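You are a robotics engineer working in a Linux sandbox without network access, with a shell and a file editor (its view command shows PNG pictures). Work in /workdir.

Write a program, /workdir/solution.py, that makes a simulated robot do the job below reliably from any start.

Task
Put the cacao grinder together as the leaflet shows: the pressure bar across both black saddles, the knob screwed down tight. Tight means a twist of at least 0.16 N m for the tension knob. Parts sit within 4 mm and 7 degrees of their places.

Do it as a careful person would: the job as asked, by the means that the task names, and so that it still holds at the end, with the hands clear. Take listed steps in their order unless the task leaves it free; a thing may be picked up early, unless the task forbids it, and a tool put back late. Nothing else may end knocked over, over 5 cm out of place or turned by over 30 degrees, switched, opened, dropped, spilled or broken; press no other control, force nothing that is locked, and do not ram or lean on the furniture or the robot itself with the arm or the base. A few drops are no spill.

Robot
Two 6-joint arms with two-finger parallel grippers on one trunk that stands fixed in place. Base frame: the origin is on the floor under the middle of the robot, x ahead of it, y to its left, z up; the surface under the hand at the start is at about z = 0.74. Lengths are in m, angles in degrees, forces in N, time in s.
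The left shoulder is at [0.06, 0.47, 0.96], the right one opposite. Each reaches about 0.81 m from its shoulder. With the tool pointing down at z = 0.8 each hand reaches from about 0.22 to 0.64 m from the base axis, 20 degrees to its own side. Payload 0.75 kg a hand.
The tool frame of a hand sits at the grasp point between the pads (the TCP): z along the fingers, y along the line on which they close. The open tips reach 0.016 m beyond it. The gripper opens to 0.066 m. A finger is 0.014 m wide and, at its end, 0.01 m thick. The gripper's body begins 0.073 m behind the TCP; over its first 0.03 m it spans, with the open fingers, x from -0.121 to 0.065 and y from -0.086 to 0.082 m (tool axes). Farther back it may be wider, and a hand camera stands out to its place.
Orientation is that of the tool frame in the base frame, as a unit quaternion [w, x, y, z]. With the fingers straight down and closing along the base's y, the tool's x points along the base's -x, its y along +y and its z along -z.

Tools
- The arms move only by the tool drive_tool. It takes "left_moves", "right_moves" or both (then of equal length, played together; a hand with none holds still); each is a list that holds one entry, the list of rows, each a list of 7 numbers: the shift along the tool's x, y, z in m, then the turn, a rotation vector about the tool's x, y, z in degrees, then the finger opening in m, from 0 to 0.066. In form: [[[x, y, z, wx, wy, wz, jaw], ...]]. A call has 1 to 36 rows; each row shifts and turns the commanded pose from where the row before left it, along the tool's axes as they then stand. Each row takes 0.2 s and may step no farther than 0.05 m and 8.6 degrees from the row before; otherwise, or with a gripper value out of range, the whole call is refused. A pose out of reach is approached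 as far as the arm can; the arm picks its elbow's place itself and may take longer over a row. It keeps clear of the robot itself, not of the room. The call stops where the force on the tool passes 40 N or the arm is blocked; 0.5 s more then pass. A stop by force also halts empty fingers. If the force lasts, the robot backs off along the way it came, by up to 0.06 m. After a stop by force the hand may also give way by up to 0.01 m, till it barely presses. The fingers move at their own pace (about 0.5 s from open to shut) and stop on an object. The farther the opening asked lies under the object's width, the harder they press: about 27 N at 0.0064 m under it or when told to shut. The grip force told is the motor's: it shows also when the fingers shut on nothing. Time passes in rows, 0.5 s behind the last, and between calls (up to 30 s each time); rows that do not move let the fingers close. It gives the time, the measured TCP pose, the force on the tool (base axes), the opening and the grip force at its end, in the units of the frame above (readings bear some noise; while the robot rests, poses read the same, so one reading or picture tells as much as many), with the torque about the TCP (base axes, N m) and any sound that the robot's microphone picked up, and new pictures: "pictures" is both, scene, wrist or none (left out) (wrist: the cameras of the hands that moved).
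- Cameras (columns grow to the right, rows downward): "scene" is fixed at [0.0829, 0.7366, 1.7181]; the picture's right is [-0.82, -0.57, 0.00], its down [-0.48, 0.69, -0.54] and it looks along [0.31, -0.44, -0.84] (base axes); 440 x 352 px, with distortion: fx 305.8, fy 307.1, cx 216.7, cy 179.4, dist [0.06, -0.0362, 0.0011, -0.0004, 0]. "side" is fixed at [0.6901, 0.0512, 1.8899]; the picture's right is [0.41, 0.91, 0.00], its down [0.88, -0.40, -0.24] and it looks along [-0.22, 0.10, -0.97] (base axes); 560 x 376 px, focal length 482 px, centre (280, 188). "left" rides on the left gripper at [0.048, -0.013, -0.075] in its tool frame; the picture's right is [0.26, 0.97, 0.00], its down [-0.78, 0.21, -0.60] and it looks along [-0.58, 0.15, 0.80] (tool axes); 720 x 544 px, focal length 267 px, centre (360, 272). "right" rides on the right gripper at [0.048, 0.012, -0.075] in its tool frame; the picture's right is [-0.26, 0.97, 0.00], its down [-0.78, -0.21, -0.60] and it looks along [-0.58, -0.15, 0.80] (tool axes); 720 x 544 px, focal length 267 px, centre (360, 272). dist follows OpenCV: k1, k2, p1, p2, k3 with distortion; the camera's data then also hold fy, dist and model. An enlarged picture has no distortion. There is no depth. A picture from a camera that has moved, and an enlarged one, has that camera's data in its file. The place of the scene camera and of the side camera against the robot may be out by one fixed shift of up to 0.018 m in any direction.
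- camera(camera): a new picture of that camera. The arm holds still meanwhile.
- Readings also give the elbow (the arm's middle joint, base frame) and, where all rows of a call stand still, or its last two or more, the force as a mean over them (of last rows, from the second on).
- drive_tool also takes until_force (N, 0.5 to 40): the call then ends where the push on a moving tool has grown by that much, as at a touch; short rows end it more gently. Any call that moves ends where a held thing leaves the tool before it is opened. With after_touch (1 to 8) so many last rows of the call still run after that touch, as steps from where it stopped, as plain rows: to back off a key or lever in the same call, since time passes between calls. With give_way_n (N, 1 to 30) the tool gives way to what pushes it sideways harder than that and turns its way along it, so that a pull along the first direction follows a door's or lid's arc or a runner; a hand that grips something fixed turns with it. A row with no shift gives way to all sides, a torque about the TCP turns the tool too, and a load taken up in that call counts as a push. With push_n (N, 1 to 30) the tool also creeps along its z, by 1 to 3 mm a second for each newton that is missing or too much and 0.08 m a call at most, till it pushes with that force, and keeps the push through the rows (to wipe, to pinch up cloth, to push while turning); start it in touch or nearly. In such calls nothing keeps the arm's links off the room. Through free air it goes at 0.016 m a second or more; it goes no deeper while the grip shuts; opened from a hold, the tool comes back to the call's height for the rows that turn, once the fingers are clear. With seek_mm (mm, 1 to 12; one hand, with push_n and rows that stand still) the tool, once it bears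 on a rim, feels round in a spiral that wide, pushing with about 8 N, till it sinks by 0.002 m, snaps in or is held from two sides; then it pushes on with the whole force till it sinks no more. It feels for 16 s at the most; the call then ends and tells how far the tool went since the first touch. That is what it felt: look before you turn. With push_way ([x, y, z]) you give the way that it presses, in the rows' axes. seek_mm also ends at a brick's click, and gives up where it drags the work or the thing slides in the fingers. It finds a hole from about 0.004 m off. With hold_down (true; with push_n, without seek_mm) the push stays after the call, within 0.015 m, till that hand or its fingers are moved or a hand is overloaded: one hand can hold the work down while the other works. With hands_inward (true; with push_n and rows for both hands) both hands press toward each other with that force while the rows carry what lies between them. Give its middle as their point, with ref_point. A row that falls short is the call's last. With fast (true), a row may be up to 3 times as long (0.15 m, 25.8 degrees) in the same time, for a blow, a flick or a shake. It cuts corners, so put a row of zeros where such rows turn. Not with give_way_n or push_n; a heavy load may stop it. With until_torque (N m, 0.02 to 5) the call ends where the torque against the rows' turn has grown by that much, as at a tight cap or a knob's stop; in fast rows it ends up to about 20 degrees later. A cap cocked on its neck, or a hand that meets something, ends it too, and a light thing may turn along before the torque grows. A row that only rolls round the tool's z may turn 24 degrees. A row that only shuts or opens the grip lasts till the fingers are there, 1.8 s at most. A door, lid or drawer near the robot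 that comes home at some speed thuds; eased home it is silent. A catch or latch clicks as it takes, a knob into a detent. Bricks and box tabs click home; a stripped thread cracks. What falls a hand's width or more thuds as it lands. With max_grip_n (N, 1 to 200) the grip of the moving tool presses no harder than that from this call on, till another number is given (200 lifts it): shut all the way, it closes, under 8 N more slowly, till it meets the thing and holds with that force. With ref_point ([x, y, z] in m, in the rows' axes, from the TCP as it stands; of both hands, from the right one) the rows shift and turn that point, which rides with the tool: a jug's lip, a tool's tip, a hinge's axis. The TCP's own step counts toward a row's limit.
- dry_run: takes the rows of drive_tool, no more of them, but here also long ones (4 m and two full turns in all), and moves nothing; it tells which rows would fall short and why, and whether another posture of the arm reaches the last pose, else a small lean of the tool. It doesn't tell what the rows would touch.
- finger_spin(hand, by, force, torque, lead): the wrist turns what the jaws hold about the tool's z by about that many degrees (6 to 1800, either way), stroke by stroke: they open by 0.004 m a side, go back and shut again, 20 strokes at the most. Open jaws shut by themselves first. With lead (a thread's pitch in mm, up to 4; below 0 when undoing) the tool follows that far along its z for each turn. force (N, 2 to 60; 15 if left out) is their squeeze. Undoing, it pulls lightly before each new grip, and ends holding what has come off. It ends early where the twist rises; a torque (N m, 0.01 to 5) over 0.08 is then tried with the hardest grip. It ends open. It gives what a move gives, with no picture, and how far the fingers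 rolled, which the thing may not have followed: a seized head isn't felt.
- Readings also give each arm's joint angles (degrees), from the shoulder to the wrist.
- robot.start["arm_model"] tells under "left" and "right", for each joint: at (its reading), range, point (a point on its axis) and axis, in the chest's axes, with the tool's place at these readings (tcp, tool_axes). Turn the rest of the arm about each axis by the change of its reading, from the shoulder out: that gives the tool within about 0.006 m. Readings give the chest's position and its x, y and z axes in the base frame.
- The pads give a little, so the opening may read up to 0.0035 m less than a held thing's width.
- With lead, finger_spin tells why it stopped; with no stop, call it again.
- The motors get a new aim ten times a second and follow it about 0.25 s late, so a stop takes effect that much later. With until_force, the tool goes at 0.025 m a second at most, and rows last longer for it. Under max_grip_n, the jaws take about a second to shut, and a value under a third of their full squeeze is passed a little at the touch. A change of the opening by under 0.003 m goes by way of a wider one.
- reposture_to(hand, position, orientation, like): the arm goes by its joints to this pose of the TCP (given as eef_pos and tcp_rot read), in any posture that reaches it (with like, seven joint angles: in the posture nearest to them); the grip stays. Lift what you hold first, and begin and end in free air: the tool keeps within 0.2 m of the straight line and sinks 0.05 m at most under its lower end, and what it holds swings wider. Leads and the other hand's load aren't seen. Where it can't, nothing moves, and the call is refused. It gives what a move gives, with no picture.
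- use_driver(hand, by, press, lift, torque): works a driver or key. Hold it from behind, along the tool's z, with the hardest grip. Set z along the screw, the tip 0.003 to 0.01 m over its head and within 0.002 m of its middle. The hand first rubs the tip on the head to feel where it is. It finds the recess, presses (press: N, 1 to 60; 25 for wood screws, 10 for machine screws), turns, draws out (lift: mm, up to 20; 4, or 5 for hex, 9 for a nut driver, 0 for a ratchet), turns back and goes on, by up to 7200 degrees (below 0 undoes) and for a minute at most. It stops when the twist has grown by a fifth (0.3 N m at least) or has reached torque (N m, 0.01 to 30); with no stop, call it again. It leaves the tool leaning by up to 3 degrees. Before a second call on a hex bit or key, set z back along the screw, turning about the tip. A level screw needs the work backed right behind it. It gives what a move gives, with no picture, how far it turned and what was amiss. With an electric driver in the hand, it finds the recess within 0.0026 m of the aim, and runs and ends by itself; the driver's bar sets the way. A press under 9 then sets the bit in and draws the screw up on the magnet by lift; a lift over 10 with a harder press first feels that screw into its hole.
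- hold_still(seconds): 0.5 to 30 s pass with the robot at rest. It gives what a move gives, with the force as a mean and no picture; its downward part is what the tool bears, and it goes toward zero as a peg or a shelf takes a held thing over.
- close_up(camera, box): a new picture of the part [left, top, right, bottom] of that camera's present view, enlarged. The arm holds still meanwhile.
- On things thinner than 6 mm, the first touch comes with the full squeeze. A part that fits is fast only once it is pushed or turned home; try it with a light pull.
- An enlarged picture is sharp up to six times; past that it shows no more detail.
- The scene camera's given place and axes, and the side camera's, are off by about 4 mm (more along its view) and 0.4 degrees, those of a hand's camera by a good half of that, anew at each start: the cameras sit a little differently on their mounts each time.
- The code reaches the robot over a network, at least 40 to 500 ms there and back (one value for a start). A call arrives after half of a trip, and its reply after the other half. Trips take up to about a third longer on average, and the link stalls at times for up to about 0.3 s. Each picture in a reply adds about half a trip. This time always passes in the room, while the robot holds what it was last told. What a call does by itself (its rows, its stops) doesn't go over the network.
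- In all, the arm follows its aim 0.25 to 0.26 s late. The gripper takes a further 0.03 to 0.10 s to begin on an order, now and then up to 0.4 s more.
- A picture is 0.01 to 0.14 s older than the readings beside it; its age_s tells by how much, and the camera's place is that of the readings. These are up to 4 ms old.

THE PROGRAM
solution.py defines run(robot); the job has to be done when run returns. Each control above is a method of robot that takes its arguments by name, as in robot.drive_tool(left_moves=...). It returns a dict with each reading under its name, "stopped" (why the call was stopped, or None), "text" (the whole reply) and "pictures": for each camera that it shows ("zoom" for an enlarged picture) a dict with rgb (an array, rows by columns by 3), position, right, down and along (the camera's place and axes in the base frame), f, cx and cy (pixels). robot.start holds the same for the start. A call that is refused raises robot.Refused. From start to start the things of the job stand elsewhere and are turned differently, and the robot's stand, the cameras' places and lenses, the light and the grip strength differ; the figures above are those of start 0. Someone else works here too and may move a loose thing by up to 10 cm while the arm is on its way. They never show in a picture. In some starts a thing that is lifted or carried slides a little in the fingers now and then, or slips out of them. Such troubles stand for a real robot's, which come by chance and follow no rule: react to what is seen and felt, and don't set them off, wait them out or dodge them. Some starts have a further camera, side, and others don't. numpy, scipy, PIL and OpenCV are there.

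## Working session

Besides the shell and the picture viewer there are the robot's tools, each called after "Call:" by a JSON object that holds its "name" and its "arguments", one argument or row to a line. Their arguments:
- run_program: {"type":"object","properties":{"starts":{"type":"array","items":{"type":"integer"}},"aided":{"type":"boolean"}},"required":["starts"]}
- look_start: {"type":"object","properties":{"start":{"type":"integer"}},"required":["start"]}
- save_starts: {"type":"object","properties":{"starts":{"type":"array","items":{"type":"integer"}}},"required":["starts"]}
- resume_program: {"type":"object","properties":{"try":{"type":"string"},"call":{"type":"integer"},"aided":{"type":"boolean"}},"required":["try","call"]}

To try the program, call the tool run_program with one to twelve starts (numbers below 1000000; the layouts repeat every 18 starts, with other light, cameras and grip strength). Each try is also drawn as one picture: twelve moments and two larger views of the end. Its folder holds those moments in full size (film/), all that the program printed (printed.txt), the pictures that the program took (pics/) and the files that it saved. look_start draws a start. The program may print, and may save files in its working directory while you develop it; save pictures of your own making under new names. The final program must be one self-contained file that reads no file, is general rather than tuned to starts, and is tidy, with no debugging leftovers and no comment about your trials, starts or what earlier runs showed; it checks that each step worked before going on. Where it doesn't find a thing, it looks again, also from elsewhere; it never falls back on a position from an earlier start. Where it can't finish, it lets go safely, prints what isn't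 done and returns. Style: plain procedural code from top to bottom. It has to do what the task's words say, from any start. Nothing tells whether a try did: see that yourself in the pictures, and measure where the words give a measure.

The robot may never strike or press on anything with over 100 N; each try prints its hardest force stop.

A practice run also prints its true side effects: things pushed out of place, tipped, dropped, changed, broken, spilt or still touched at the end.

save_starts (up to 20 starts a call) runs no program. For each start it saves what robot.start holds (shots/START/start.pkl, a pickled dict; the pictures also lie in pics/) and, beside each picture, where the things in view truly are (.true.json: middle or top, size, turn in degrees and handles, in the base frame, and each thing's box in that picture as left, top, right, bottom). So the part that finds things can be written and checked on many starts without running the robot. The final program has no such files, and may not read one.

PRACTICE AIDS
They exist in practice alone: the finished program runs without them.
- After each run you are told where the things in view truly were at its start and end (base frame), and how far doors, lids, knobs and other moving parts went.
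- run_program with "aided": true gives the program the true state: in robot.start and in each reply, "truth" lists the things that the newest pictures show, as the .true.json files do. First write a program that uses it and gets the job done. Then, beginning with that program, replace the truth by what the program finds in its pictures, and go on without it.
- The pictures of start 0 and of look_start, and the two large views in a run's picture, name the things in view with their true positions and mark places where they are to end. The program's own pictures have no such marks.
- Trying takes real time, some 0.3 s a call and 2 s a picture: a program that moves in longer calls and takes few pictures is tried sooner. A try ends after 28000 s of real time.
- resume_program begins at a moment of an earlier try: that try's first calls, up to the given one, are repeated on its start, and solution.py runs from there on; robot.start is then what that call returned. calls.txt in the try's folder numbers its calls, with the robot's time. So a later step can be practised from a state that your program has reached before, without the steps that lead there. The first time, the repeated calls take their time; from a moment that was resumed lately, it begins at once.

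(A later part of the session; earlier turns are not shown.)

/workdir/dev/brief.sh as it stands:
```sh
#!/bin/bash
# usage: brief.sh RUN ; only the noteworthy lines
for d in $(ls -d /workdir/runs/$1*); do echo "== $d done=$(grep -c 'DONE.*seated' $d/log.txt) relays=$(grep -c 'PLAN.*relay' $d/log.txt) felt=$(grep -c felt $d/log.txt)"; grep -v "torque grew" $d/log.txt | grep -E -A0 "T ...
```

Call:
{"name": "run_program", "arguments": {
  "starts": [86,75,74,76,78],
  "aided": true
}}

```text
start 86: the program ran to its end; ended at 1730 s after 1121 calls; force stops 0; side effects: none; picture: runs/046_start86/film.png
truly, at the start (base frame, m): grinder base middle [0.561, 0.264, 0.858], turned -91.0 degrees; grinder drum middle [0.602, 0.58, 0.79], turned 101.0 degrees; thrust ring middle [0.721, 0.3, 0.744], turned 124.0 degrees; runner cradle middle [0.594, 0.048, 0.783], turned -91.0 degrees; stone runner middle [0.412, 0.606, 0.784], turned -91.0 degrees; runner saddle middle [0.522, -0.072, 0.773], turned 99.0 degrees; drum scraper middle [0.647, -0.146, 0.759], turned -81.0 degrees; spring seat middle [0.438, 0.413, 0.758], turned 95.0 degrees; stone runner middle [0.371, 0.465, 0.78], turned -163.0 degrees; runner saddle middle [0.569, -0.181, 0.766], turned 94.0 degrees; drum scraper middle [0.653, -0.059, 0.759], turned 53.0 degrees; spring seat middle [0.374, 0.202, 0.758], turned -122.0 degrees; pressure bar middle [0.394, -0.037, 0.759], turned -66.0 degrees; pressure spring middle [0.567, 0.396, 0.764], turned -69.0 degrees; tension knob middle [0.405, 0.131, 0.766], turned -91.0 degrees; scraper holder middle [0.601, -0.097, 0.774], turned -91.0 degrees
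truly, at the end (base frame, m): grinder base middle [0.493, 0.276, 0.858], turned -82.0 degrees; grinder drum middle [0.493, 0.276, 0.864], turned 161.0 degrees; thrust ring middle [0.493, 0.277, 0.882], turned 17.0 degrees; runner cradle middle [0.493, 0.277, 0.874], turned -81.0 degrees; stone runner middle [0.501, 0.227, 0.866], turned 99.0 degrees; runner saddle middle [0.485, 0.327, 0.889], turned 100.0 degrees; drum scraper middle [0.555, 0.287, 0.881], turned -171.0 degrees; spring seat middle [0.494, 0.277, 0.95], turned -143.0 degrees; stone runner middle [0.485, 0.328, 0.866], turned 99.0 degrees; runner saddle middle [0.502, 0.226, 0.889], turned 99.0 degrees; drum scraper middle [0.432, 0.266, 0.881], turned 9.0 degrees; spring seat middle [0.493, 0.277, 0.922], turned -115.0 degrees; pressure bar middle [0.493, 0.276, 0.913], turned 100.0 degrees; pressure spring middle [0.494, 0.277, 0.936], turned 88.0 degrees; tension knob middle [0.493, 0.276, 0.967], turned 24.0 degrees; runner rest middle [0.412, 0.566, 0.759], turned -91.0 degrees
The grinder is put together and its knob is tight.

start 75: the program ran to its end; ended at 1698 s after 1052 calls; force stops 0; side effects: none; picture: runs/046_start75/film.png
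truly, at the start (base frame, m): grinder base middle [0.462, 0.16, 0.858], turned -90.0 degrees; grinder drum middle [0.483, 0.395, 0.79], turned -90.0 degrees; thrust ring middle [0.327, 0.181, 0.758], turned 104.0 degrees; runner cradle middle [0.498, -0.055, 0.783], turned -90.0 degrees; stone runner middle [0.392, 0.552, 0.78], turned -6.0 degrees; runner saddle middle [0.385, -0.216, 0.773], turned 39.0 degrees; drum scraper middle [0.579, -0.222, 0.759], turned -27.0 degrees; spring seat middle [0.61, 0.184, 0.752], turned 122.0 degrees; stone runner middle [0.281, 0.324, 0.78], turned 160.0 degrees; runner saddle middle [0.622, -0.118, 0.759], turned 78.0 degrees; drum scraper middle [0.617, 0.044, 0.779], turned 57.0 degrees; spring seat middle [0.372, -0.148, 0.758], turned -39.0 degrees; pressure bar middle [0.296, 0.076, 0.759], turned 105.0 degrees; pressure spring middle [0.469, 0.516, 0.764], turned 144.0 degrees; tension knob middle [0.359, -0.03, 0.766], turned 63.0 degrees; scraper holder middle [0.508, -0.2, 0.774], turned -90.0 degrees
truly, at the end (base frame, m): grinder base middle [0.434, 0.152, 0.858], turned -88.0 degrees; grinder drum middle [0.435, 0.152, 0.864], turned -87.0 degrees; thrust ring middle [0.434, 0.152, 0.882], turned 78.0 degrees; runner cradle middle [0.435, 0.152, 0.874], turned -87.0 degrees; stone runner middle [0.432, 0.203, 0.866], turned -87.0 degrees; runner saddle middle [0.438, 0.102, 0.889], turned -88.0 degrees; drum scraper middle [0.373, 0.149, 0.881], turned -178.0 degrees; spring seat middle [0.435, 0.151, 0.922], turned -50.0 degrees; stone runner middle [0.437, 0.102, 0.866], turned 93.0 degrees; runner saddle middle [0.433, 0.202, 0.889], turned 92.0 degrees; drum scraper middle [0.497, 0.154, 0.881],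 turned 2.0 degrees; spring seat middle [0.434, 0.152, 0.95], turned -103.0 degrees; pressure bar middle [0.435, 0.152, 0.913], turned -87.0 degrees; pressure spring middle [0.435, 0.15, 0.936], turned -123.0 degrees; tension knob middle [0.435, 0.152, 0.967], turned 71.0 degrees; runner rest middle [0.308, 0.46, 0.759], turned -90.0 degrees
The grinder is put together and its knob is tight.

start 74: the program ran to its end; ended at 1814 s after 1046 calls; force stops 0; side effects: none; picture: runs/046_start74/film.png
truly, at the start (base frame, m): grinder base middle [0.515, 0.215, 0.858], turned -90.0 degrees; grinder drum middle [0.577, 0.451, 0.79], turned 99.0 degrees; thrust ring middle [0.413, 0.427, 0.758], turned 177.0 degrees; runner cradle middle [0.551, 0.0, 0.783], turned -90.0 degrees; stone runner middle [0.367, 0.607, 0.78], turned -154.0 degrees; runner saddle middle [0.301, 0.027, 0.766], turned 177.0 degrees; drum scraper middle [0.44, -0.189, 0.759], turned -129.0 degrees; spring seat middle [0.399, 0.378, 0.758], turned 81.0 degrees; stone runner middle [0.318, 0.418, 0.78], turned -22.0 degrees; runner saddle middle [0.632, -0.209, 0.766], turned 146.0 degrees; drum scraper middle [0.466, -0.107, 0.759], turned -36.0 degrees; spring seat middle [0.384, 0.245, 0.758], turned 42.0 degrees; pressure bar middle [0.36, -0.074, 0.759], turned -115.0 degrees; pressure spring middle [0.442, 0.482, 0.764], turned 35.0 degrees; tension knob middle [0.395, 0.033, 0.766], turned -110.0 degrees; green cutting board middle [0.476, 0.215, 0.747], turned -90.0 degrees
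truly, at the end (base frame, m): grinder base middle [0.515, 0.215, 0.858], turned -90.0 degrees; grinder drum middle [0.516, 0.214, 0.864], turned 24.0 degrees; thrust ring middle [0.517, 0.215, 0.882], turned -42.0 degrees; runner cradle middle [0.516, 0.215, 0.874], turned -89.0 degrees; stone runner middle [0.515, 0.265, 0.866], turned 91.0 degrees; runner saddle middle [0.516, 0.264, 0.889], turned 91.0 degrees; drum scraper middle [0.454, 0.214, 0.881], turned 0.0 degrees; spring seat middle [0.516, 0.214, 0.922], turned 178.0 degrees; stone runner middle [0.516, 0.163, 0.866], turned 91.0 degrees; runner saddle middle [0.517, 0.164, 0.889], turned 91.0 degrees; drum scraper middle [0.578, 0.215, 0.881], turned 0.0 degrees; spring seat middle [0.516, 0.214, 0.95], turned 90.0 degrees; pressure bar middle [0.516, 0.214, 0.913], turned -90.0 degrees; pressure spring middle [0.516, 0.214, 0.936], turned -75.0 degrees; tension knob middle [0.516, 0.215, 0.967], turned 125.0 degrees; runner rest middle [0.36, 0.515, 0.759], turned -90.0 degrees
The grinder is put together and its knob is tight.

start 76: the program ran to its end; ended at 1648 s after 967 calls; force stops 0; side effects: none; picture: runs/046_start76/film.png
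truly, at the start (base frame, m): grinder base middle [0.51, 0.234, 0.858], turned -90.0 degrees; grinder drum middle [0.588, 0.492, 0.79], turned 82.0 degrees; thrust ring middle [0.354, 0.41, 0.758], turned 140.0 degrees; runner cradle middle [0.546, 0.019, 0.783], turned -90.0 degrees; stone runner middle [0.313, 0.63, 0.78], turned -13.0 degrees; runner saddle middle [0.416, 0.043, 0.773], turned -90.0 degrees; drum scraper middle [0.364, 0.036, 0.759], turned 46.0 degrees; spring seat middle [0.291, 0.483, 0.758], turned 113.0 degrees; stone runner middle [0.399, 0.632, 0.78], turned -84.0 degrees; runner saddle middle [0.621, -0.138, 0.773], turned 79.0 degrees; drum scraper middle [0.491, -0.135, 0.759], turned 179.0 degrees; spring seat middle [0.331, 0.301, 0.758], turned -114.0 degrees; pressure bar middle [0.366, -0.071, 0.759], turned -127.0 degrees; pressure spring middle [0.301, 0.542, 0.764], turned 137.0 degrees; tension knob middle [0.298, 0.188, 0.766], turned -77.0 degrees; green cutting board middle [0.471, 0.234, 0.747], turned -90.0 degrees
truly, at the end (base frame, m): grinder base middle [0.51, 0.234, 0.858], turned -90.0 degrees; grinder drum middle [0.511, 0.234, 0.864], turned -8.0 degrees; thrust ring middle [0.51, 0.233, 0.882], turned 111.0 degrees; runner cradle middle [0.51, 0.234, 0.874], turned -89.0 degrees; stone runner middle [0.511, 0.184, 0.866], turned -89.0 degrees; runner saddle middle [0.508, 0.284, 0.889], turned 91.0 degrees; drum scraper middle [0.448, 0.232, 0.881], turned 2.0 degrees; spring seat middle [0.51, 0.234, 0.95], turned -5.0 degrees; stone runner middle [0.509, 0.284, 0.866], turned 92.0 degrees; runner saddle middle [0.511, 0.183, 0.889], turned 91.0 degrees; drum scraper middle [0.572, 0.235, 0.881], turned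 1.0 degrees; spring seat middle [0.51, 0.233, 0.922], turned -53.0 degrees; pressure bar middle [0.51, 0.233, 0.913], turned -89.0 degrees; pressure spring middle [0.508, 0.234, 0.936], turned 109.0 degrees; tension knob middle [0.51, 0.234, 0.967], turned 160.0 degrees; runner rest middle [0.355, 0.533, 0.759], turned -90.0 degrees
The grinder is put together and its knob is tight.

start 78: the program ran to its end; ended at 1307 s after 850 calls; force stops 0; side effects: none; picture: runs/046_start78/film.png
truly, at the start (base frame, m): grinder base middle [0.511, 0.293, 0.858], turned -89.0 degrees; grinder drum middle [0.527, 0.529, 0.79], turned -89.0 degrees; thrust ring middle [0.429, 0.083, 0.758], turned -163.0 degrees; runner cradle middle [0.55, 0.079, 0.783], turned -89.0 degrees; stone runner middle [0.385, 0.696, 0.78], turned 129.0 degrees; runner saddle middle [0.39, -0.106, 0.773], turned 12.0 degrees; drum scraper middle [0.68, -0.115, 0.75], turned -23.0 degrees; spring seat middle [0.292, 0.326, 0.758], turned 85.0 degrees; stone runner middle [0.364, 0.479, 0.78], turned 27.0 degrees; runner saddle middle [0.422, 0.016, 0.773], turned -89.0 degrees; drum scraper middle [0.315, 0.035, 0.759], turned 14.0 degrees; spring seat middle [0.454, -0.084, 0.758], turned -84.0 degrees; pressure bar middle [0.362, 0.02, 0.759], turned -89.0 degrees; pressure spring middle [0.353, 0.189, 0.764], turned 125.0 degrees; tension knob middle [0.345, 0.139, 0.766], turned 152.0 degrees; green cutting board middle [0.471, 0.292, 0.747], turned -89.0 degrees
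truly, at the end (base frame, m): grinder base middle [0.511, 0.293, 0.858], turned -89.0 degrees; grinder drum middle [0.511, 0.293, 0.864], turned -88.0 degrees; thrust ring middle [0.511, 0.293, 0.882], turned -102.0 degrees; runner cradle middle [0.512, 0.293, 0.874], turned -89.0 degrees; stone runner middle [0.511, 0.344, 0.866], turned 91.0 degrees; runner saddle middle [0.51, 0.344, 0.889], turned -89.0 degrees; drum scraper middle [0.449, 0.291, 0.881], turned 1.0 degrees; spring seat middle [0.511, 0.293, 0.922], turned -20.0 degrees; stone runner middle [0.513, 0.242, 0.866], turned 91.0 degrees; runner saddle middle [0.512, 0.242, 0.889], turned -89.0 degrees; drum scraper middle [0.573, 0.295, 0.881], turned 1.0 degrees; spring seat middle [0.511, 0.293, 0.95], turned 15.0 degrees; pressure bar middle [0.511, 0.293, 0.913], turned 90.0 degrees; pressure spring middle [0.511, 0.293, 0.936], turned -141.0 degrees; tension knob middle [0.511, 0.293, 0.967], turned -44.0 degrees; runner rest middle [0.35, 0.59, 0.759], turned -89.0 degrees
The grinder is put together and its knob is tight.
```

```bash
cd /workdir && bash dev/brief.sh 046 130 | head -120
```

```text
== /workdir/runs/046_start74 done=14 relays=4 felt=1
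[151 237] INSPECT [375. 608. 754.] ['runner'] -> [('runner', array([375., 608., 780.]), np.float64(0.33))]
[181 318] STOPPED drive_tool stopped in row 2 (left hand): it sank and bears again, or is held from two sides; the commanded pose 
[424 737] DONE saddle   [347, 98, 780, 90, 7.0]
[452 786] DONE saddle   [316, 30, 780, 90, 90.0]
[521 903] DONE scraper   [345, 106, 759, 85, -30.0]
[592 1030] DONE scraper   [331, 17, 759, 85, 180.0]
[642 1107] SQUARE -0.8 -> -1.2 8
[1044 1807] SCREW None [ -0.3   0.4 201. ] [ -0.2   0.1 -18.5]
[1046 1814] END cpu 226 rss 561
== /workdir/runs/046_start75 done=14 relays=5 felt=0
[153 194] INSPECT [616. 174. 740.] ['seat'] -> [('seat', array([616., 173., 751.]), np.float64(0.8))]
[179 269] DONE ring   [563, 544, 758, 0, 166.0]
[179 269] PULL [-38.97 -22.5    0.  ] 45
[209 353] BIG AGAIN base True [-0.1  0.3 -0.5] [-0.1  0.1  1.7]
[240 412] DONE seat   [293, -51, 758, 0, 47.0]
[341 582] DONE cradle   [473, -54, 783, 0, -104.0]
[516 850] DONE saddle   [293, -116, 773, 0, 120.0]
[617 1012] DONE scraper   [292, -131, 774, 87, 91.0]
[658 1072] SQUARE -2.1 -> -0.9 6
[699 1137] TROUBLE seat lies otherwise  [293, -51, 758, 0, 47.0]
[703 1150] TROUBLE seat lies otherwise  [293, -51, 758, 0, 47.0]
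[721 1179] TROUBLE seat missed  [294, -52, 758, 0, 47.0]
[1050 1692] SCREW None [  0.3   0.7 201.5] [  0.    0.1 -75.2]
[1052 1698] END cpu 290 rss 527
== /workdir/runs/046_start76 done=14 relays=3 felt=1
[159 231] INSPECT [355. 408. 754.] ['ring'] -> [('ring', array([356., 408., 758.]), np.float64(0.67))]
[171 246] INSPECT [314. 628. 754.] ['runner'] -> [('runner', array([316., 628., 780.]), np.float64(0.44))]
[202 321] STOPPED drive_tool stopped in row 2 (left hand): it sank and bears again, or is held from two sides; the commanded pose 
[281 448] BIG AGAIN cradle True [-55.4  -7.5  -0.1] [ 0.  -0.   9.6]
[281 448] TROUBLE cradle missed  [491, 12, 783, 0, -80.0]
[501 798] DONE saddle   [460, 36, 773, 0, 150.0]
[561 904] DONE scraper   [503, 545, 759, 85, 31.0]
[651 1046] DONE scraper   [334, 8, 759, 85, 160.0]
[698 1114] SQUARE -0.5 -> -0.4 8
[965 1641] SCREW None [ -0.1  -0.1 201.2] [ -0.4   0.3 159.5]
[967 1647] END cpu 230 rss 544
== /workdir/runs/046_start78 done=14 relays=3 felt=0
[147 182] INSPECT [ 395. -106.  754.] ['saddle'] -> [('saddle', array([ 395., -107.,  773.]), np.float64(0.72))]
[387 550] DONE saddle   [334, -89, 773, 0, -60.0]
[446 647] DONE scraper   [529, 617, 759, 85, 0.0]
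[531 775] DONE scraper   [436, -11, 759, 85, -90.0]
[575 835] SQUARE -0.7 -> -1.0 6
[848 1301] SCREW None [ -0.1   0.2 200.9] [  0.4  -0.1 171.2]
[850 1307] END cpu 192 rss 596
== /workdir/runs/046_start86 done=14 relays=5 felt=1
[151 183] INSPECT [419. 605. 754.] ['runner'] -> [('runner', array([419., 604., 780.]), np.float64(0.4))]
[163 196] INSPECT [377. 463. 754.] ['runner'] -> [('runner', array([377., 463., 780.]), np.float64(0.41))]
[163 196] PULL [-65.   0.   0.] -52
[186 258] BIG AGAIN base True [ 1.6  1.1 -0.3] [-0.  -0.   9.1]
[208 306] DONE ring   [375, 81, 758, 0, 160.0]
[482 720] DONE saddle   [362, 82, 773, 0, 91.0]
[527 783] DRAG PLAN scraper [ 647. -154.  759.] ('right', 25, array([14.,  9., 70.]), [[-28.0, -28.0], [-63.0, -8.0]])
[544 814] DRAGGED False [ 580. -163.  759.] [643, -201, 745, 85, 38.0]
[612 897] DONE scraper   [500, 0, 759, 85, 108.0]
[641 936] DONE scraper   [493, 5, 759, 85, 90.0]
[699 1031] DRAG PLAN scraper [654. -67. 759.] ('right', -45, array([6., 5., 9.]), [[-28.0, 28.0], [-63.0, 48.0]])
[717 1062] DRAGGED True [599. -22. 759.] [598, -15, 759, 85, 52.0]
[747 1116] DONE scraper   [549, 585, 759, 85, -149.0]
[788 1176] SQUARE -1.5 -> -1.3 6
[1119 1724] SCREW None [ -0.6   0.1 201.3] [  0.7   0.2 160.1]
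[1121 1730] END cpu 291 rss 587
```

```bash
cd /workdir && sed -n '/^\[69[0-9] /,/^\[74[0-9] /p' runs/046_start75/log.txt | cut -c1-170 | head -70; cat runs/04[0-6]_start*/log.txt runs/039*/log.txt | awk '$3=="lying"{print $4,$NF}' | sort -k1,1 -k2,2n | awk '{n[$1]++; if(n[$1]<=8)a[$1]=a[$1]" "$2} END{for(k in a)print k,n[k],a[k]}'; cat runs/04[0-6]_start*/log.txt runs/03[89]*/log.txt | grep "INSPECT.*'runner'\]" | cut -c1-140
```

```text
[690 1124]    vert z 1005.6 [0.6 1.  1.3] F [-1.2, 0.4, -7.6] w 48.9 lag [ 0.1 -2.4 -0.8 -0.1  0.2  0.2]
[691 1126]   jaw 66.0 66.2 0.0
[695 1128]   crept [0.5 0.  1.3]
[695 1128]   refit bar [ 0.5 -0.6 -0.6] [0.3 2.1 1.5] 0.68
[695 1128]  is_seated True
[695 1128] DONE bar  seated [434, 153, 913, 2, -87.0]
[695 1128] CHECKPOINT 695 {'step': 10}
[695 1128] PLAN seat left 3.9 final tilt 6 30 w 26 from [296. -56. 769.] to [439. 146. 922.] cpu 253
[697 1136]   order moved [-0.2  0.2 -1.1]
[697 1136]   travel left True [ 0.4 -0.6  1.3] [-0.3 -0.1 -0.2] q [ 65.  48.  57.   0.  72. 141.]
[699 1137]   crept [-0.2  0.3 -0.5]
[699 1137]   lying seat [-0.7 -0.9 -1.5] [-2.1 -4.2 -6.8] vs flat [ 0.  0. -0.] [0. 0. 0.] 0.5
[699 1137]  pick lies otherwise
[699 1137] TROUBLE seat lies otherwise  [293, -51, 758, 0, 47.0]
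[699 1137] PLAN seat left 4.0 final tilt -13 -37 w 26 from [296. -57. 768.] to [439. 146. 922.] cpu 257
[701 1148]   order moved [-0.   0.5 -1.1]
[701 1148]   travel left True [-1.2  0.  -0.9] [-0.1  0.5  0.3] q [ 62.  47.  59.  11.  69. -65.]
[703 1150]   lying seat [ 0.6  3.7 -3.9] [-15.3  14.4 -16.6] vs flat [ 0. -0.  0.] [-0. -0. -0.] 0.44
[703 1150]  pick lies otherwise
[703 1150] TROUBLE seat lies otherwise  [293, -51, 758, 0, 47.0]
[703 1150] PLAN seat left 3.1 final tilt 5 7 w 26 from [296. -52. 765.] to [439. 146. 922.] cpu 261
[705 1160]   order moved [ 0.5  0.5 -1.1]
[705 1160]   travel left True [-0.8  0.9 -1.3] [ 0.1  0.  -0.2] q [ 64.  48.  57.   1.  73. 133.]
[707 1162]   lying seat [-0.7 -5.1 -0.9] [-1.   2.3  2.3] vs flat [0. 0. 0.] [ 0. -0.  0.] 0.68
[708 1163]    vert z 838.9 [-0.8 -0.7  1.9] F [-5.8, 12.1, -2.3] w 34.8 lag [-0.  -1.4 -0.2 -0.1 -0.2  0.3]
[709 1165]    vert z 794.5 [ 0.2 -0.5  0.9] F [2.1, -5.0, 3.9] w 34.8 lag [-0.1 -0.2 -0.   0.2 -0.1 -0.6]
[709 1165]   settle [ 0.2 -0.5  0.9] -> [ 0.2 -0.5  0.9] [ 0.1 -0.1  0.6] 0
[710 1166]    vert z 780.0 [-0.5 -0.1 -0.5] F [0.2, -1.0, 3.5] w 34.8 lag [-0.  -0.2 -0.1 -0.1 -0.1 -0.1]
[711 1167]   settle [-0.5 -0.1  1. ] -> [ 0.2  0.  -0.3] [-0.1 -0.2 -0.2] 1
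[713 1171]   jaw 0  [(0.3, 0.0), (0.3, 0.1)]
[714 1172]   jaw 35.0 35.1 0.1
[715 1175]    vert z 838.9 [ 0.6  0.  -0. ] F [-0.9, 1.9, -7.2] w 35.1 lag [ 0.  -3.1 -0.5  0.1 -0.1  0. ]
[715 1175]  pick missed
[721 1179]   crept [ 0.  -1.   2.3]
[721 1179]   lying seat [ 0.5 -0.  -6. ] [-1.1  0.   3.7] vs flat [ 0.   0.1 -0. ] [ 0.  0. -0.] 0.82
[721 1179] TROUBLE seat missed  [294, -52, 758, 0, 47.0]
[721 1179] PLAN seat left 3.1 final tilt 8 7 w 26 from [296. -57. 758.] to [439. 146. 922.] cpu 264
[724 1191]   travel left True [-0.9 -0.  -2.7] [ 0.3  0.  -0. ] q [  68.   49.   57.   -6.   71. -139.]
[726 1192]   lying seat [0.3 0.8 0. ] [0.  0.  2.4] vs flat [-0.  0.  0.] [-0.  0. -0.] 0.85
[727 1194]    vert z 788.4 [ 0.2  0.1 -0. ] F [2.4, -4.7, 4.4] w 35.1 lag [ 0.1 -0.2 -0.  -0.4 -0.2  0. ]
[727 1194]   settle [ 0.2  0.1 -0. ] -> [ 0.2  0.1 -0. ] [-0.   0.   0.1] 0
[728 1196]    vert z 773.9 [ 0.2  0.6 -1.3] F [-0.7, -0.3, 4.0] w 35.1 lag [ 0.  -0.5  0.2  0.  -0.4  0.1]
[728 1196]   settle [0.2 0.6 0.2] -> [0.2 0.6 0.2] [ 0.3  0.  -0. ] 0
[730 1199]   jaw 0  [(24.9, 6.9), (24.3, 31.0)]
[731 1201]    vert z 832.8 [ 0.3  0.9 -1.2] F [-1.3, 2.5, -7.2] w 24.1 lag [ 0.1 -3.1 -0.7  0.3  0.1 -0.2]
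[731 1201]  pick None
[734 1212]   travel left True [-0.9 -0.   1.8] [-0.  -0.1  0.1] q [37. 28. 62.  6. 91. 96.]
[736 1214]   refit seat [ 0.2 -0.2  1.8] [ 0.5  0.4 -0. ] 0.87
[736 1214]   hold change (tool axes) [ 0.3 -0.2 -1.7] [-0.6 -0.3 -0. ] True
[738 1215]   carrier base [-0.1 -1.2  0.4] [0.  0.  0.2] True
[738 1215]  over None
[739 1217]    vert z 989.6 [ 0.5 -0.2  1. ] F [9.4, -7.1, 3.7] w 24.1 lag [-0.  -1.2 -0.1  0.1 -0.1 -0.3]
[740 1219]    vert z 984.6 [ 0.5 -0.2  2.3] F [5.8, -3.7, 4.3] w 24.1 lag [-0.  -1.2  0.2  0.1 -0.3 -0.2]
scraper 138  0.57 0.58 0.67 0.68 0.69 0.7 0.7 0.71
runner 65  0.35 0.35 0.37 0.38 0.38 0.39 0.41 0.42
cradle 29  0.67 0.68 0.68 0.69 0.7 0.71 0.71 0.71
drum 20  0.55 0.58 0.6 0.61 0.63 0.63 0.65 0.65
seat 55  0.44 0.5 0.54 0.68 0.76 0.76 0.79 0.79
ring 32  0.66 0.67 0.67 0.68 0.71 0.75 0.77 0.77
saddle 83  0.56 0.56 0.57 0.59 0.63 0.63 0.64 0.65
knob 25  0.57 0.58 0.74 0.79 0.8 0.81 0.82 0.82
spring 17  0.51 0.53 0.55 0.55 0.55 0.56 0.57 0.59
bar 28  0.35 0.57 0.59 0.62 0.63 0.64 0.64 0.65
[91 133] INSPECT [376. 463. 754.] ['runner'] -> [('runner', array([378., 462., 780.]), np.float64(0.45))]
[102 158] INSPECT [321. 426. 754.] ['runner'] -> [('runner', array([322., 426., 780.]), np.float64(0.6))]
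[92 128] INSPECT [393. 619. 740.] ['runner'] -> [('runner', array([394., 619., 766.]), np.float64(0.41))]
[93 126] INSPECT [378. 461. 754.] ['runner'] -> [('runner', array([377., 461., 780.]), np.float64(0.48))]
[155 212] INSPECT [402. 545. 754.] ['runner'] -> [('runner', array([404., 545., 780.]), np.float64(0.52))]
[147 184] INSPECT [384. 423. 754.] ['runner'] -> [('runner', array([385., 422., 780.]), np.float64(0.36))]
[175 224] INSPECT [397. 700. 740.] ['runner'] -> [('runner', array([397., 701., 766.]), np.float64(0.35))]
[147 184] INSPECT [442. 745. 740.] ['runner'] -> [('runner', array([446., 774., 766.]), np.float64(0.43))]
[153 198] INSPECT [375. 277. 754.] ['runner'] -> [('runner', array([376., 275., 780.]), np.float64(0.5))]
[165 212] INSPECT [395. 619. 740.] ['runner'] -> [('runner', array([395., 618., 766.]), np.float64(0.47))]
[149 200] INSPECT [377. 463. 754.] ['runner'] -> [('runner', array([378., 462., 780.]), np.float64(0.45))]
[151 237] INSPECT [375. 608. 754.] ['runner'] -> [('runner', array([375., 608., 780.]), np.float64(0.33))]
[171 246] INSPECT [314. 628. 754.] ['runner'] -> [('runner', array([316., 628., 780.]), np.float64(0.44))]
[151 183] INSPECT [419. 605. 754.] ['runner'] -> [('runner', array([419., 604., 780.]), np.float64(0.4))]
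[163 196] INSPECT [377. 463. 754.] ['runner'] -> [('runner', array([377., 463., 780.]), np.float64(0.41))]
[99 166] INSPECT [443. 741. 740.] ['runner'] -> [('runner', array([447., 769., 766.]), np.float64(0.37))]
[90 147] INSPECT [393. 618. 740.] ['runner'] -> [('runner', array([394., 618., 766.]), np.float64(0.39))]
[90 146] INSPECT [326. 199. 754.] ['runner'] -> [('runner', array([327., 199., 780.]), np.float64(0.43))]
[109 175] INSPECT [347. 486. 754.] ['runner'] -> [('runner', array([348., 486., 780.]), np.float64(0.45))]
[91 134] INSPECT [332. 471. 754.] ['runner'] -> [('runner', array([332., 471., 780.]), np.float64(0.56))]
[92 126] INSPECT [399. 668. 754.] ['runner'] -> [('runner', array([399., 668., 780.]), np.float64(0.35))]
[292 483] INSPECT [394. 646. 754.] ['runner'] -> [('runner', array([394., 646., 780.]), np.float64(0.49))]
[92 127] INSPECT [444. 738. 740.] ['runner'] -> [('runner', array([446., 758., 766.]), np.float64(0.43))]
```

Call:
{"name": "run_program", "arguments": {
  "starts": [80,81,83,84,85],
  "aided": true
}}

```text
start 80: the program ran to its end; ended at 1675 s after 948 calls; force stops 0; side effects: none; picture: runs/047_start80/film.png
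truly, at the start (base frame, m): grinder base middle [0.515, 0.321, 0.858], turned -92.0 degrees; grinder drum middle [0.57, 0.638, 0.79], turned -96.0 degrees; thrust ring middle [0.583, 0.493, 0.758], turned 163.0 degrees; runner cradle middle [0.543, 0.105, 0.783], turned -92.0 degrees; stone runner middle [0.323, 0.633, 0.78], turned -76.0 degrees; runner saddle middle [0.286, 0.002, 0.773], turned 96.0 degrees; drum scraper middle [0.384, -0.028, 0.759], turned 102.0 degrees; spring seat middle [0.309, 0.379, 0.758], turned 39.0 degrees; stone runner middle [0.415, 0.737, 0.78], turned -97.0 degrees; runner saddle middle [0.467, -0.168, 0.759], turned 167.0 degrees; drum scraper middle [0.62, -0.062, 0.759], turned -163.0 degrees; spring seat middle [0.311, 0.496, 0.758], turned 58.0 degrees; pressure bar middle [0.352, 0.082, 0.759], turned 112.0 degrees; pressure spring middle [0.372, 0.296, 0.764], turned -19.0 degrees; tension knob middle [0.327, 0.203, 0.766], turned -126.0 degrees; scraper holder middle [0.549, -0.04, 0.774], turned -92.0 degrees
truly, at the end (base frame, m): grinder base middle [0.514, 0.321, 0.858], turned -92.0 degrees; grinder drum middle [0.515, 0.321, 0.864], turned -60.0 degrees; thrust ring middle [0.515, 0.321, 0.882], turned -153.0 degrees; runner cradle middle [0.514, 0.321, 0.874], turned -91.0 degrees; stone runner middle [0.513, 0.271, 0.866], turned 89.0 degrees; runner saddle middle [0.514, 0.27, 0.889], turned -91.0 degrees; drum scraper middle [0.452, 0.323, 0.881], turned 179.0 degrees; spring seat middle [0.514, 0.322, 0.95], turned -63.0 degrees; stone runner middle [0.515, 0.373, 0.866], turned -91.0 degrees; runner saddle middle [0.516, 0.373, 0.889], turned 88.0 degrees; drum scraper middle [0.576, 0.32, 0.881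], turned -2.0 degrees; spring seat middle [0.514, 0.322, 0.922], turned 56.0 degrees; pressure bar middle [0.515, 0.321, 0.913], turned 88.0 degrees; pressure spring middle [0.515, 0.322, 0.936], turned 32.0 degrees; tension knob middle [0.515, 0.321, 0.967], turned 24.0 degrees; runner rest middle [0.37, 0.626, 0.759], turned -92.0 degrees
The grinder is put together and its knob is tight.

start 81: the program ran to its end; ended at 1797 s after 1057 calls; force stops 0; side effects: none; picture: runs/047_start81/film.png
truly, at the start (base frame, m): grinder base middle [0.519, 0.179, 0.858], turned -90.0 degrees; grinder drum middle [0.57, 0.393, 0.79], turned 91.0 degrees; thrust ring middle [0.334, 0.276, 0.758], turned 126.0 degrees; runner cradle middle [0.554, -0.036, 0.783], turned -90.0 degrees; stone runner middle [0.348, 0.577, 0.78], turned -62.0 degrees; runner saddle middle [0.543, -0.273, 0.759], turned -178.0 degrees; drum scraper middle [0.418, -0.103, 0.759], turned 30.0 degrees; spring seat middle [0.35, 0.343, 0.758], turned 78.0 degrees; stone runner middle [0.317, 0.414, 0.78], turned 106.0 degrees; runner saddle middle [0.472, -0.156, 0.773], turned -90.0 degrees; drum scraper middle [0.624, -0.257, 0.754], turned 134.0 degrees; spring seat middle [0.307, 0.03, 0.758], turned 141.0 degrees; pressure bar middle [0.353, -0.08, 0.759], turned -108.0 degrees; pressure spring middle [0.421, 0.461, 0.764], turned -123.0 degrees; tension knob middle [0.43, -0.011, 0.766], turned -165.0 degrees; green cutting board middle [0.479, 0.179, 0.747], turned -90.0 degrees
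truly, at the end (base frame, m): grinder base middle [0.519, 0.179, 0.858], turned -90.0 degrees; grinder drum middle [0.52, 0.179, 0.864], turned 25.0 degrees; thrust ring middle [0.52, 0.178, 0.882], turned 69.0 degrees; runner cradle middle [0.519, 0.179, 0.874], turned -89.0 degrees; stone runner middle [0.518, 0.229, 0.866], turned -90.0 degrees; runner saddle middle [0.518, 0.229, 0.889], turned 91.0 degrees; drum scraper middle [0.581, 0.18, 0.881], turned 1.0 degrees; spring seat middle [0.519, 0.179, 0.922], turned 147.0 degrees; stone runner middle [0.521, 0.127, 0.866], turned -89.0 degrees; runner saddle middle [0.52, 0.127, 0.889], turned 91.0 degrees; drum scraper middle [0.457, 0.177, 0.881], turned 1.0 degrees; spring seat middle [0.52, 0.179, 0.95], turned -25.0 degrees; pressure bar middle [0.519, 0.179, 0.913], turned -90.0 degrees; pressure spring middle [0.521, 0.178, 0.936], turned 12.0 degrees; tension knob middle [0.519, 0.179, 0.967], turned 146.0 degrees; runner rest middle [0.365, 0.479, 0.759], turned -90.0 degrees
The grinder is put together and its knob is tight.

start 83: the program ran to its end; ended at 1746 s after 1122 calls; force stops 0; side effects: none; picture: runs/047_start83/film.png
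truly, at the start (base frame, m): grinder base middle [0.469, 0.088, 0.858], turned -90.0 degrees; grinder drum middle [0.513, 0.416, 0.79], turned -104.0 degrees; thrust ring middle [0.505, 0.24, 0.758], turned 92.0 degrees; runner cradle middle [0.506, -0.127, 0.783], turned -90.0 degrees; stone runner middle [0.341, 0.483, 0.78], turned 24.0 degrees; runner saddle middle [0.411, -0.304, 0.773], turned -146.0 degrees; drum scraper middle [0.591, -0.284, 0.759], turned -31.0 degrees; spring seat middle [0.386, 0.259, 0.758], turned -150.0 degrees; stone runner middle [0.32, 0.197, 0.78], turned 74.0 degrees; runner saddle middle [0.374, -0.051, 0.773], turned -22.0 degrees; drum scraper middle [0.333, -0.295, 0.759], turned -1.0 degrees; spring seat middle [0.263, -0.104, 0.758], turned -135.0 degrees; pressure bar middle [0.316, -0.183, 0.759], turned -90.0 degrees; pressure spring middle [0.603, 0.143, 0.764], turned -118.0 degrees; tension knob middle [0.284, -0.014, 0.766], turned 13.0 degrees; green cutting board middle [0.429, 0.088, 0.747], turned -90.0 degrees
truly, at the end (base frame, m): grinder base middle [0.469, 0.088, 0.858], turned -90.0 degrees; grinder drum middle [0.47, 0.088, 0.864], turned -105.0 degrees; thrust ring middle [0.469, 0.088, 0.882], turned -153.0 degrees; runner cradle middle [0.47, 0.088, 0.874], turned -91.0 degrees; stone runner middle [0.468, 0.037, 0.866], turned -91.0 degrees; runner saddle middle [0.468, 0.035, 0.889], turned -91.0 degrees; drum scraper middle [0.532, 0.086, 0.881], turned -1.0 degrees; spring seat middle [0.47, 0.087, 0.922], turned -156.0 degrees; stone runner middle [0.471, 0.137, 0.866], turned 89.0 degrees; runner saddle middle [0.47, 0.138, 0.889], turned -91.0 degrees; drum scraper middle [0.407, 0.089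, 0.881], turned 179.0 degrees; spring seat middle [0.47, 0.087, 0.95], turned -71.0 degrees; pressure bar middle [0.47, 0.087, 0.913], turned -90.0 degrees; pressure spring middle [0.47, 0.088, 0.936], turned -22.0 degrees; tension knob middle [0.47, 0.088, 0.967], turned 150.0 degrees; runner rest middle [0.311, 0.386, 0.759], turned -89.0 degrees
The grinder is put together and its knob is tight.

start 84: the program ran to its end; ended at 1459 s after 882 calls; force stops 0; side effects: none; picture: runs/047_start84/film.png
truly, at the start (base frame, m): grinder base middle [0.512, 0.305, 0.858], turned -91.0 degrees; grinder drum middle [0.598, 0.547, 0.79], turned 2.0 degrees; thrust ring middle [0.36, 0.3, 0.758], turned 151.0 degrees; runner cradle middle [0.543, 0.107, 0.783], turned 94.0 degrees; stone runner middle [0.325, 0.47, 0.78], turned -136.0 degrees; runner saddle middle [0.344, 0.192, 0.773], turned 40.0 degrees; drum scraper middle [0.3, 0.047, 0.759], turned 176.0 degrees; spring seat middle [0.393, 0.492, 0.758], turned 139.0 degrees; stone runner middle [0.402, 0.696, 0.78], turned -154.0 degrees; runner saddle middle [0.411, 0.032, 0.773], turned -91.0 degrees; drum scraper middle [0.566, -0.163, 0.745], turned -37.0 degrees; spring seat middle [0.395, 0.116, 0.758], turned 1.0 degrees; pressure bar middle [0.351, 0.039, 0.759], turned -91.0 degrees; pressure spring middle [0.322, 0.715, 0.764], turned 88.0 degrees; tension knob middle [0.419, -0.067, 0.766], turned -27.0 degrees; scraper holder middle [0.549, -0.056, 0.774], turned -91.0 degrees
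truly, at the end (base frame, m): grinder base middle [0.512, 0.305, 0.858], turned -91.0 degrees; grinder drum middle [0.512, 0.306, 0.864], turned -105.0 degrees; thrust ring middle [0.512, 0.305, 0.882], turned 73.0 degrees; runner cradle middle [0.513, 0.305, 0.874], turned 88.0 degrees; stone runner middle [0.514, 0.355, 0.866], turned -91.0 degrees; runner saddle middle [0.511, 0.254, 0.889], turned -92.0 degrees; drum scraper middle [0.576, 0.303, 0.881], turned -2.0 degrees; spring seat middle [0.512, 0.305, 0.95], turned 15.0 degrees; stone runner middle [0.511, 0.254, 0.866], turned -92.0 degrees; runner saddle middle [0.515, 0.356, 0.889], turned 88.0 degrees; drum scraper middle [0.45, 0.307, 0.881], turned -2.0 degrees; spring seat middle [0.512, 0.305, 0.922], turned -2.0 degrees; pressure bar middle [0.513, 0.305, 0.913], turned 87.0 degrees; pressure spring middle [0.512, 0.305, 0.936], turned 164.0 degrees; tension knob middle [0.512, 0.305, 0.967], turned -33.0 degrees; runner rest middle [0.364, 0.609, 0.759], turned -91.0 degrees
The grinder is put together and its knob is tight.

start 85: the program ran to its end; ended at 1480 s after 954 calls; force stops 0; side effects: none; picture: runs/047_start85/film.png
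truly, at the start (base frame, m): grinder base middle [0.467, 0.265, 0.858], turned -90.0 degrees; grinder drum middle [0.451, 0.489, 0.79], turned 175.0 degrees; thrust ring middle [0.315, 0.441, 0.758], turned 176.0 degrees; runner cradle middle [0.479, 0.033, 0.783], turned -177.0 degrees; stone runner middle [0.301, 0.671, 0.78], turned 49.0 degrees; runner saddle middle [0.361, 0.099, 0.773], turned -46.0 degrees; drum scraper middle [0.519, -0.162, 0.757], turned -64.0 degrees; spring seat middle [0.288, 0.167, 0.758], turned 176.0 degrees; stone runner middle [0.393, 0.667, 0.78], turned 39.0 degrees; runner saddle middle [0.395, -0.093, 0.773], turned -6.0 degrees; drum scraper middle [0.569, -0.177, 0.779], turned 150.0 degrees; spring seat middle [0.299, 0.215, 0.758], turned -159.0 degrees; pressure bar middle [0.316, -0.084, 0.759], turned -78.0 degrees; pressure spring middle [0.288, 0.091, 0.764], turned 125.0 degrees; tension knob middle [0.604, 0.192, 0.766], turned -9.0 degrees; scraper holder middle [0.514, -0.095, 0.774], turned -90.0 degrees
truly, at the end (base frame, m): grinder base middle [0.422, 0.27, 0.858], turned -89.0 degrees; grinder drum middle [0.422, 0.27, 0.864], turned 171.0 degrees; thrust ring middle [0.422, 0.269, 0.882], turned -157.0 degrees; runner cradle middle [0.423, 0.27, 0.874], turned -87.0 degrees; stone runner middle [0.42, 0.32, 0.866], turned -88.0 degrees; runner saddle middle [0.426, 0.22, 0.889], turned 93.0 degrees; drum scraper middle [0.36, 0.266, 0.881], turned 3.0 degrees; spring seat middle [0.422, 0.27, 0.95], turned -141.0 degrees; stone runner middle [0.426, 0.219, 0.866], turned 93.0 degrees; runner saddle middle [0.421, 0.32, 0.889], turned -88.0 degrees; drum scraper middle [0.485, 0.273, 0.881], turned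 -177.0 degrees; spring seat middle [0.422, 0.27, 0.922], turned 157.0 degrees; pressure bar middle [0.423, 0.27, 0.913], turned -87.0 degrees; pressure spring middle [0.424, 0.269, 0.936], turned 111.0 degrees; tension knob middle [0.423, 0.27, 0.967], turned -25.0 degrees; runner rest middle [0.311, 0.565, 0.759], turned -90.0 degrees
The grinder is put together and its knob is tight.
```

```bash
cd /workdir && bash dev/brief.sh 047 130 | grep -v -E "DONE [a-z]+   \[|sank and bears" | head -100
```

```text
== /workdir/runs/047_start80 done=14 relays=4 felt=1
[655 1101] SQUARE -0.5 -> -0.9 6
[946 1669] SCREW None [ -0.1  -0.1 200.9] [ -0.2   0.  170.8]
[948 1675] END cpu 209 rss 514
== /workdir/runs/047_start81 done=14 relays=5 felt=0
[153 215] INSPECT [345. 577. 754.] ['runner'] -> [('runner', array([345., 578., 780.]), np.float64(0.47))]
[167 236] INSPECT [ 624. -257.  740.] ['scraper'] -> [('scraper', array([ 623., -257.,  756.]), np.float64(0.77))]
[747 1210] SQUARE -1.3 -> -0.8 6
[833 1355] TROUBLE spring not there  [495, 498, 764, 0, -120.0]
[1055 1791] SCREW None [  0.   -0.2 200.9] [-0.1 -0.  74. ]
[1057 1797] END cpu 235 rss 528
== /workdir/runs/047_start83 done=14 relays=3 felt=2
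[151 190] INSPECT [326. 199. 754.] ['runner'] -> [('runner', array([326., 198., 780.]), np.float64(0.41))]
[163 203] INSPECT [346. 486. 754.] ['runner'] -> [('runner', array([347., 485., 780.]), np.float64(0.47))]
[309 445] STOPPED drive_tool stopped in row 9 (left hand): the held thing left the tool; the commanded pose is now the measured on
[309 445] SOUND heard: thud
[325 460] FOUND [] missing ['runner']
[331 475] INSPECT [578. 700. 740.] ['runner'] -> [('runner', array([589., 684., 766.]), np.float64(0.47))]
[331 475] TROUBLE runner slipped  [320, 197, 780, 4, 74.0]
[442 635] FOUND [] missing ['runner']
[454 657] INSPECT [614. 298. 740.] ['runner'] -> []
[466 668] INSPECT [644. 427. 740.] ['runner'] -> [('runner', array([664., 428., 766.]), np.float64(0.41))]
[466 668] TROUBLE runner slipped  [657, 425, 766, 6, 175.0]
[736 1062] SQUARE 2.3 -> 1.1 23
[850 1258]  NOT HOME 6.3
[1120 1741] SCREW None [  0.5  -0.2 201.5] [ -1.2   0.1 147.5]
[1122 1746] END cpu 277 rss 508
== /workdir/runs/047_start84 done=14 relays=1 felt=0
[149 207] INSPECT [410. 696. 754.] ['runner'] -> [('runner', array([410., 696., 780.]), np.float64(0.4))]
[161 222] INSPECT [332. 471. 754.] ['runner'] -> [('runner', array([332., 471., 780.]), np.float64(0.34))]
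[570 888] SQUARE 0.9 -> 0.8 6
[582 910] STOPPED drive_tool stopped in row 8 (left hand): the held thing left the tool; the commanded pose is now the measured on
[600 936] TROUBLE bar slipped  [350, 41, 759, 0, -85.0]
[880 1453] SCREW None [  0.    0.1 201.3] [  0.1  -0.7 111.5]
[882 1459] END cpu 213 rss 556
== /workdir/runs/047_start85 done=14 relays=4 felt=1
[155 198] INSPECT [ 516. -164.  740.] ['scraper'] -> [('scraper', array([ 516., -166.,  757.]), np.float64(0.77))]
[155 198] PULL [-45.   0.   0.] -53
[180 251] BIG AGAIN base True [ 0.7  0.5 -0.9] [0.1 0.  0. ]
[584 866] TROUBLE scraper not there  [557, -197, 745, 85, 150.0]
[656 971] SQUARE -1.7 -> -0.6 6
[759 1119] TROUBLE spring missed  [294, 19, 764, 0, 125.0]
[952 1474] SCREW None [  0.3   0.1 201.1] [  0.3  -0.2 -25.6]
[954 1480] END cpu 226 rss 535
```

```bash
cd /workdir && awk -F'[][ ]' '$2>=290 && $2<=312' runs/047_start83/log.txt | cut -c1-170; echo ...; awk -F'[][ ]' '$2>=331 && $2<=430' runs/047_start83/log.txt | grep -v -E "vert z|settle|crept|order moved" | cut -c1-170 | head -70
```

```text
[290 414]   jaw 52.8 52.3 0.1
[291 416]    vert z 1004.1 [-0.2 -0.9 -3.8] F [-15.5, -15.4, -4.9] w 52.3 lag [ 0.  -0.2 -1.8 -0.3  0.7  0.3]
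[292 418]   jaw 66.0 66.1 0.1
[294 420]   refit cradle [-0.  -1.5  0.2] [0.2 0.  0. ] 0.67
[294 420]  is_seated True
[294 420] DONE cradle  seated [469, 88, 874, 0, -90.0]
[294 420] CHECKPOINT 294 {'step': 3}
[294 420] PLAN runner left 0.5 final tilt -10 -7 w 52 from [347. 485. 780.] to [475. 140. 867.] cpu 157
[296 426]   travel right True [ 2.9  0.5 -2. ] [0.2 0.4 0. ] q [ -0. -21. 104.   0.  97.  -0.]
[298 430]   order moved [-0.4  1.7 -0.2]
[298 430]   travel left True [1.6 0.3 1.9] [ 0.1 -0.3 -0.1] q [ -6.  -3. 138.   8.  37.  15.]
[300 431]   lying runner [ 0.5  0.8 -0.4] [-2.7 -1.2  0.1] vs flat [ 0.   0.  -0.3] [ 0. -0. -0.] 0.46
[301 433]    vert z 806.6 [ 0.1 -0.2 -0.5] F [2.9, -0.9, 5.4] w 61.0 lag [ 0.1 -0.1  0.4 -0.2 -0.6  0.6]
[301 433]   settle [ 0.1 -0.2 -0.5] -> [ 0.1 -0.2 -0.5] [-0.1  0.3 -0.5] 0
[302 434]    vert z 792.1 [-0.8  0.3 -0.5] F [0.1, -0.7, 3.7] w 61.0 lag [-0.  -0.   0.2  0.3 -0.3 -0.3]
[305 437]   settle [-0.8  0.3  1. ] -> [ 0.7 -0.  -0.6] [ 0.1 -0.2 -0. ] 3
[307 440]   jaw 0  [(52.2, 5.2), (51.2, 22.5)]
[308 442]    vert z 851.4 [0.8 1.1 1.6] F [-0.6, 0.8, -10.5] w 51.2 lag [-0.1 -1.6 -0.8  0.6  0.1 -0.8]
[308 442]  pick None
[309 445] STOPPED drive_tool stopped in row 9 (left hand): the held thing left the tool; the commanded pose is now the measured one
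[309 445] SOUND heard: thud
[310 446]   travel left False [  1.4 223.5 -13.3] [-2.7  2.7 66. ] q [ 12.  13. 100.   8.  61. -14.]
[310 446]  over slipped
[311 447]   jaw 79.0 66.2 0.1
[312 449]    vert z 986.0 [-0.6 -0.  -1.3] F [0.0, 1.2, -8.0] w 66.2 lag [ 0.  -2.  -1.   0.1  0.3 -0. ]
...
[331 475]   look_at [578. 700. 750.] 43 2
[331 475]   look_at [578. 700. 750.] 43 0
[331 475]   refit runner [ 0.  -0.1 -0.8] [ 0.7 -1.4  0.1] 0.48
[331 475] INSPECT [578. 700. 740.] ['runner'] -> [('runner', array([589., 684., 766.]), np.float64(0.47))]
[331 475] TROUBLE runner slipped  [320, 197, 780, 4, 74.0]
[331 475] PLAN runner left 0.7 final tilt -12 -7 w 52 from [326. 198. 780.] to [475. 140. 867.] cpu 172
[333 486]   travel left True [ 0.5  0.6 -1.6] [ 0.2 -0.1  0.1] q [ 44.  11. 121.   6.  38. -65.]
[335 487]   lying runner [ 0.  -0.1 -0.5] [0.  0.  0.3] vs flat [ 0.  -0.  -0.5] [-0.  0.  0.] 0.44
[345 499]   jaw 0  [(51.9, 4.9), (51.3, 22.3)]
[346 501]  pick None
[348 507]   travel left True [ 0.2 -1.5 -0.1] [-0.2 -0.1  0. ] q [ 36.  34.  64.   9.  79. -54.]
[350 508]   refit runner [-0.4 -1.   0.8] [ 1.8  0.1 -0.5] 0.5
[350 508]   hold change (tool axes) [-0.9 -0.4 -0.6] [0.2 1.8 0.4] True
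[354 511]   carrier cradle [-0.6 -0.2 -0.7] [-0.2  0.1 -0. ] True
[354 511]  over None
[362 523]   lower [-0.7  0.5  0.5  0.2  0.  -0. ] F [3.1, -2.1, 2.4]
[363 524]   jaw 79.0 66.0 0.0
[365 527]   jaw 66.0 66.0 0.1
[371 531]   refit runner [ 1.5 -1.3 -0.3] [-1.  -0.1 -0.6] 0.48
[371 531]  is_seated True
[371 531] DONE runner  seated [470, 138, 866, 21, 90.0]
[371 531] CHECKPOINT 371 {'step': 4}
[371 531] PLAN runner left 14.1 relay tilt 32 8 w 33 from [589. 684. 766.] to [573. 280. 780.] cpu 181
[373 543]   travel left True [ 0.9 -2.3  3.9] [-0.3 -0.3 -0.7] q [-10.  57.  45. -28.  86. -76.]
[377 545]   lying runner [-1.  -0.6 -1.1] [-5.7 -2.   0.5] vs flat [ 0.   0.  -1.1] [-0.  0.  0.] 0.63
[396 568]   jaw 0  [(32.2, 6.1), (31.3, 22.5)]
[397 571]  pick None
[400 582]   travel left True [ 2.1 -0.1  4.1] [-0.1 -0.6 -0.3] q [ 15.  45.  67.  10.  67. 103.]
[402 584]   refit runner [0.  1.6 2.2] [ 0.1  0.3 -1.3] 0.63
[402 584]   hold change (tool axes) [-1.3 -0.3 -2.3] [-0.4 -0.1  1.2] True
[402 584]  over None
[405 587]   lower [-0.8  0.3 -0.7  0.   0.2 -0.2] F [-10.0, 2.4, 0.9]
[406 588]   jaw 59.6 59.6 0.1
[408 592]   jaw 66.0 65.8 0.1
[412 594]   lying runner [-0.8 -2.7 -1.7] [-0.   0.  -0.1] vs flat [ 0.   0.  -1.3] [-0.  0.  0.] 0.51
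[412 594] DONE runner   [566, 276, 780, 172, 0.0]
[412 594] PLAN runner left 4.8 final tilt 0 -15 w 52 from [573. 278. 780.] to [475.  39. 874.] cpu 184
[414 604]   travel left True [-0.   0.1  0.3] [ 0.   0.2 -0. ] q [  20.   45.   60.    2.   76. -159.]
[416 605]   lying runner [-0.9  0.3 -1.1] [-9.   0.2 -1.6] vs flat [ 0.   0.  -1.1] [-0. -0.  0.] 0.4
[426 617]   jaw 0  [(51.7, 5.9), (51.4, 22.2)]
[427 620]  pick slipped
[428 622]   jaw 79.0 65.7 0.0
[430 624]   jaw 66.0 65.7 0.1
```

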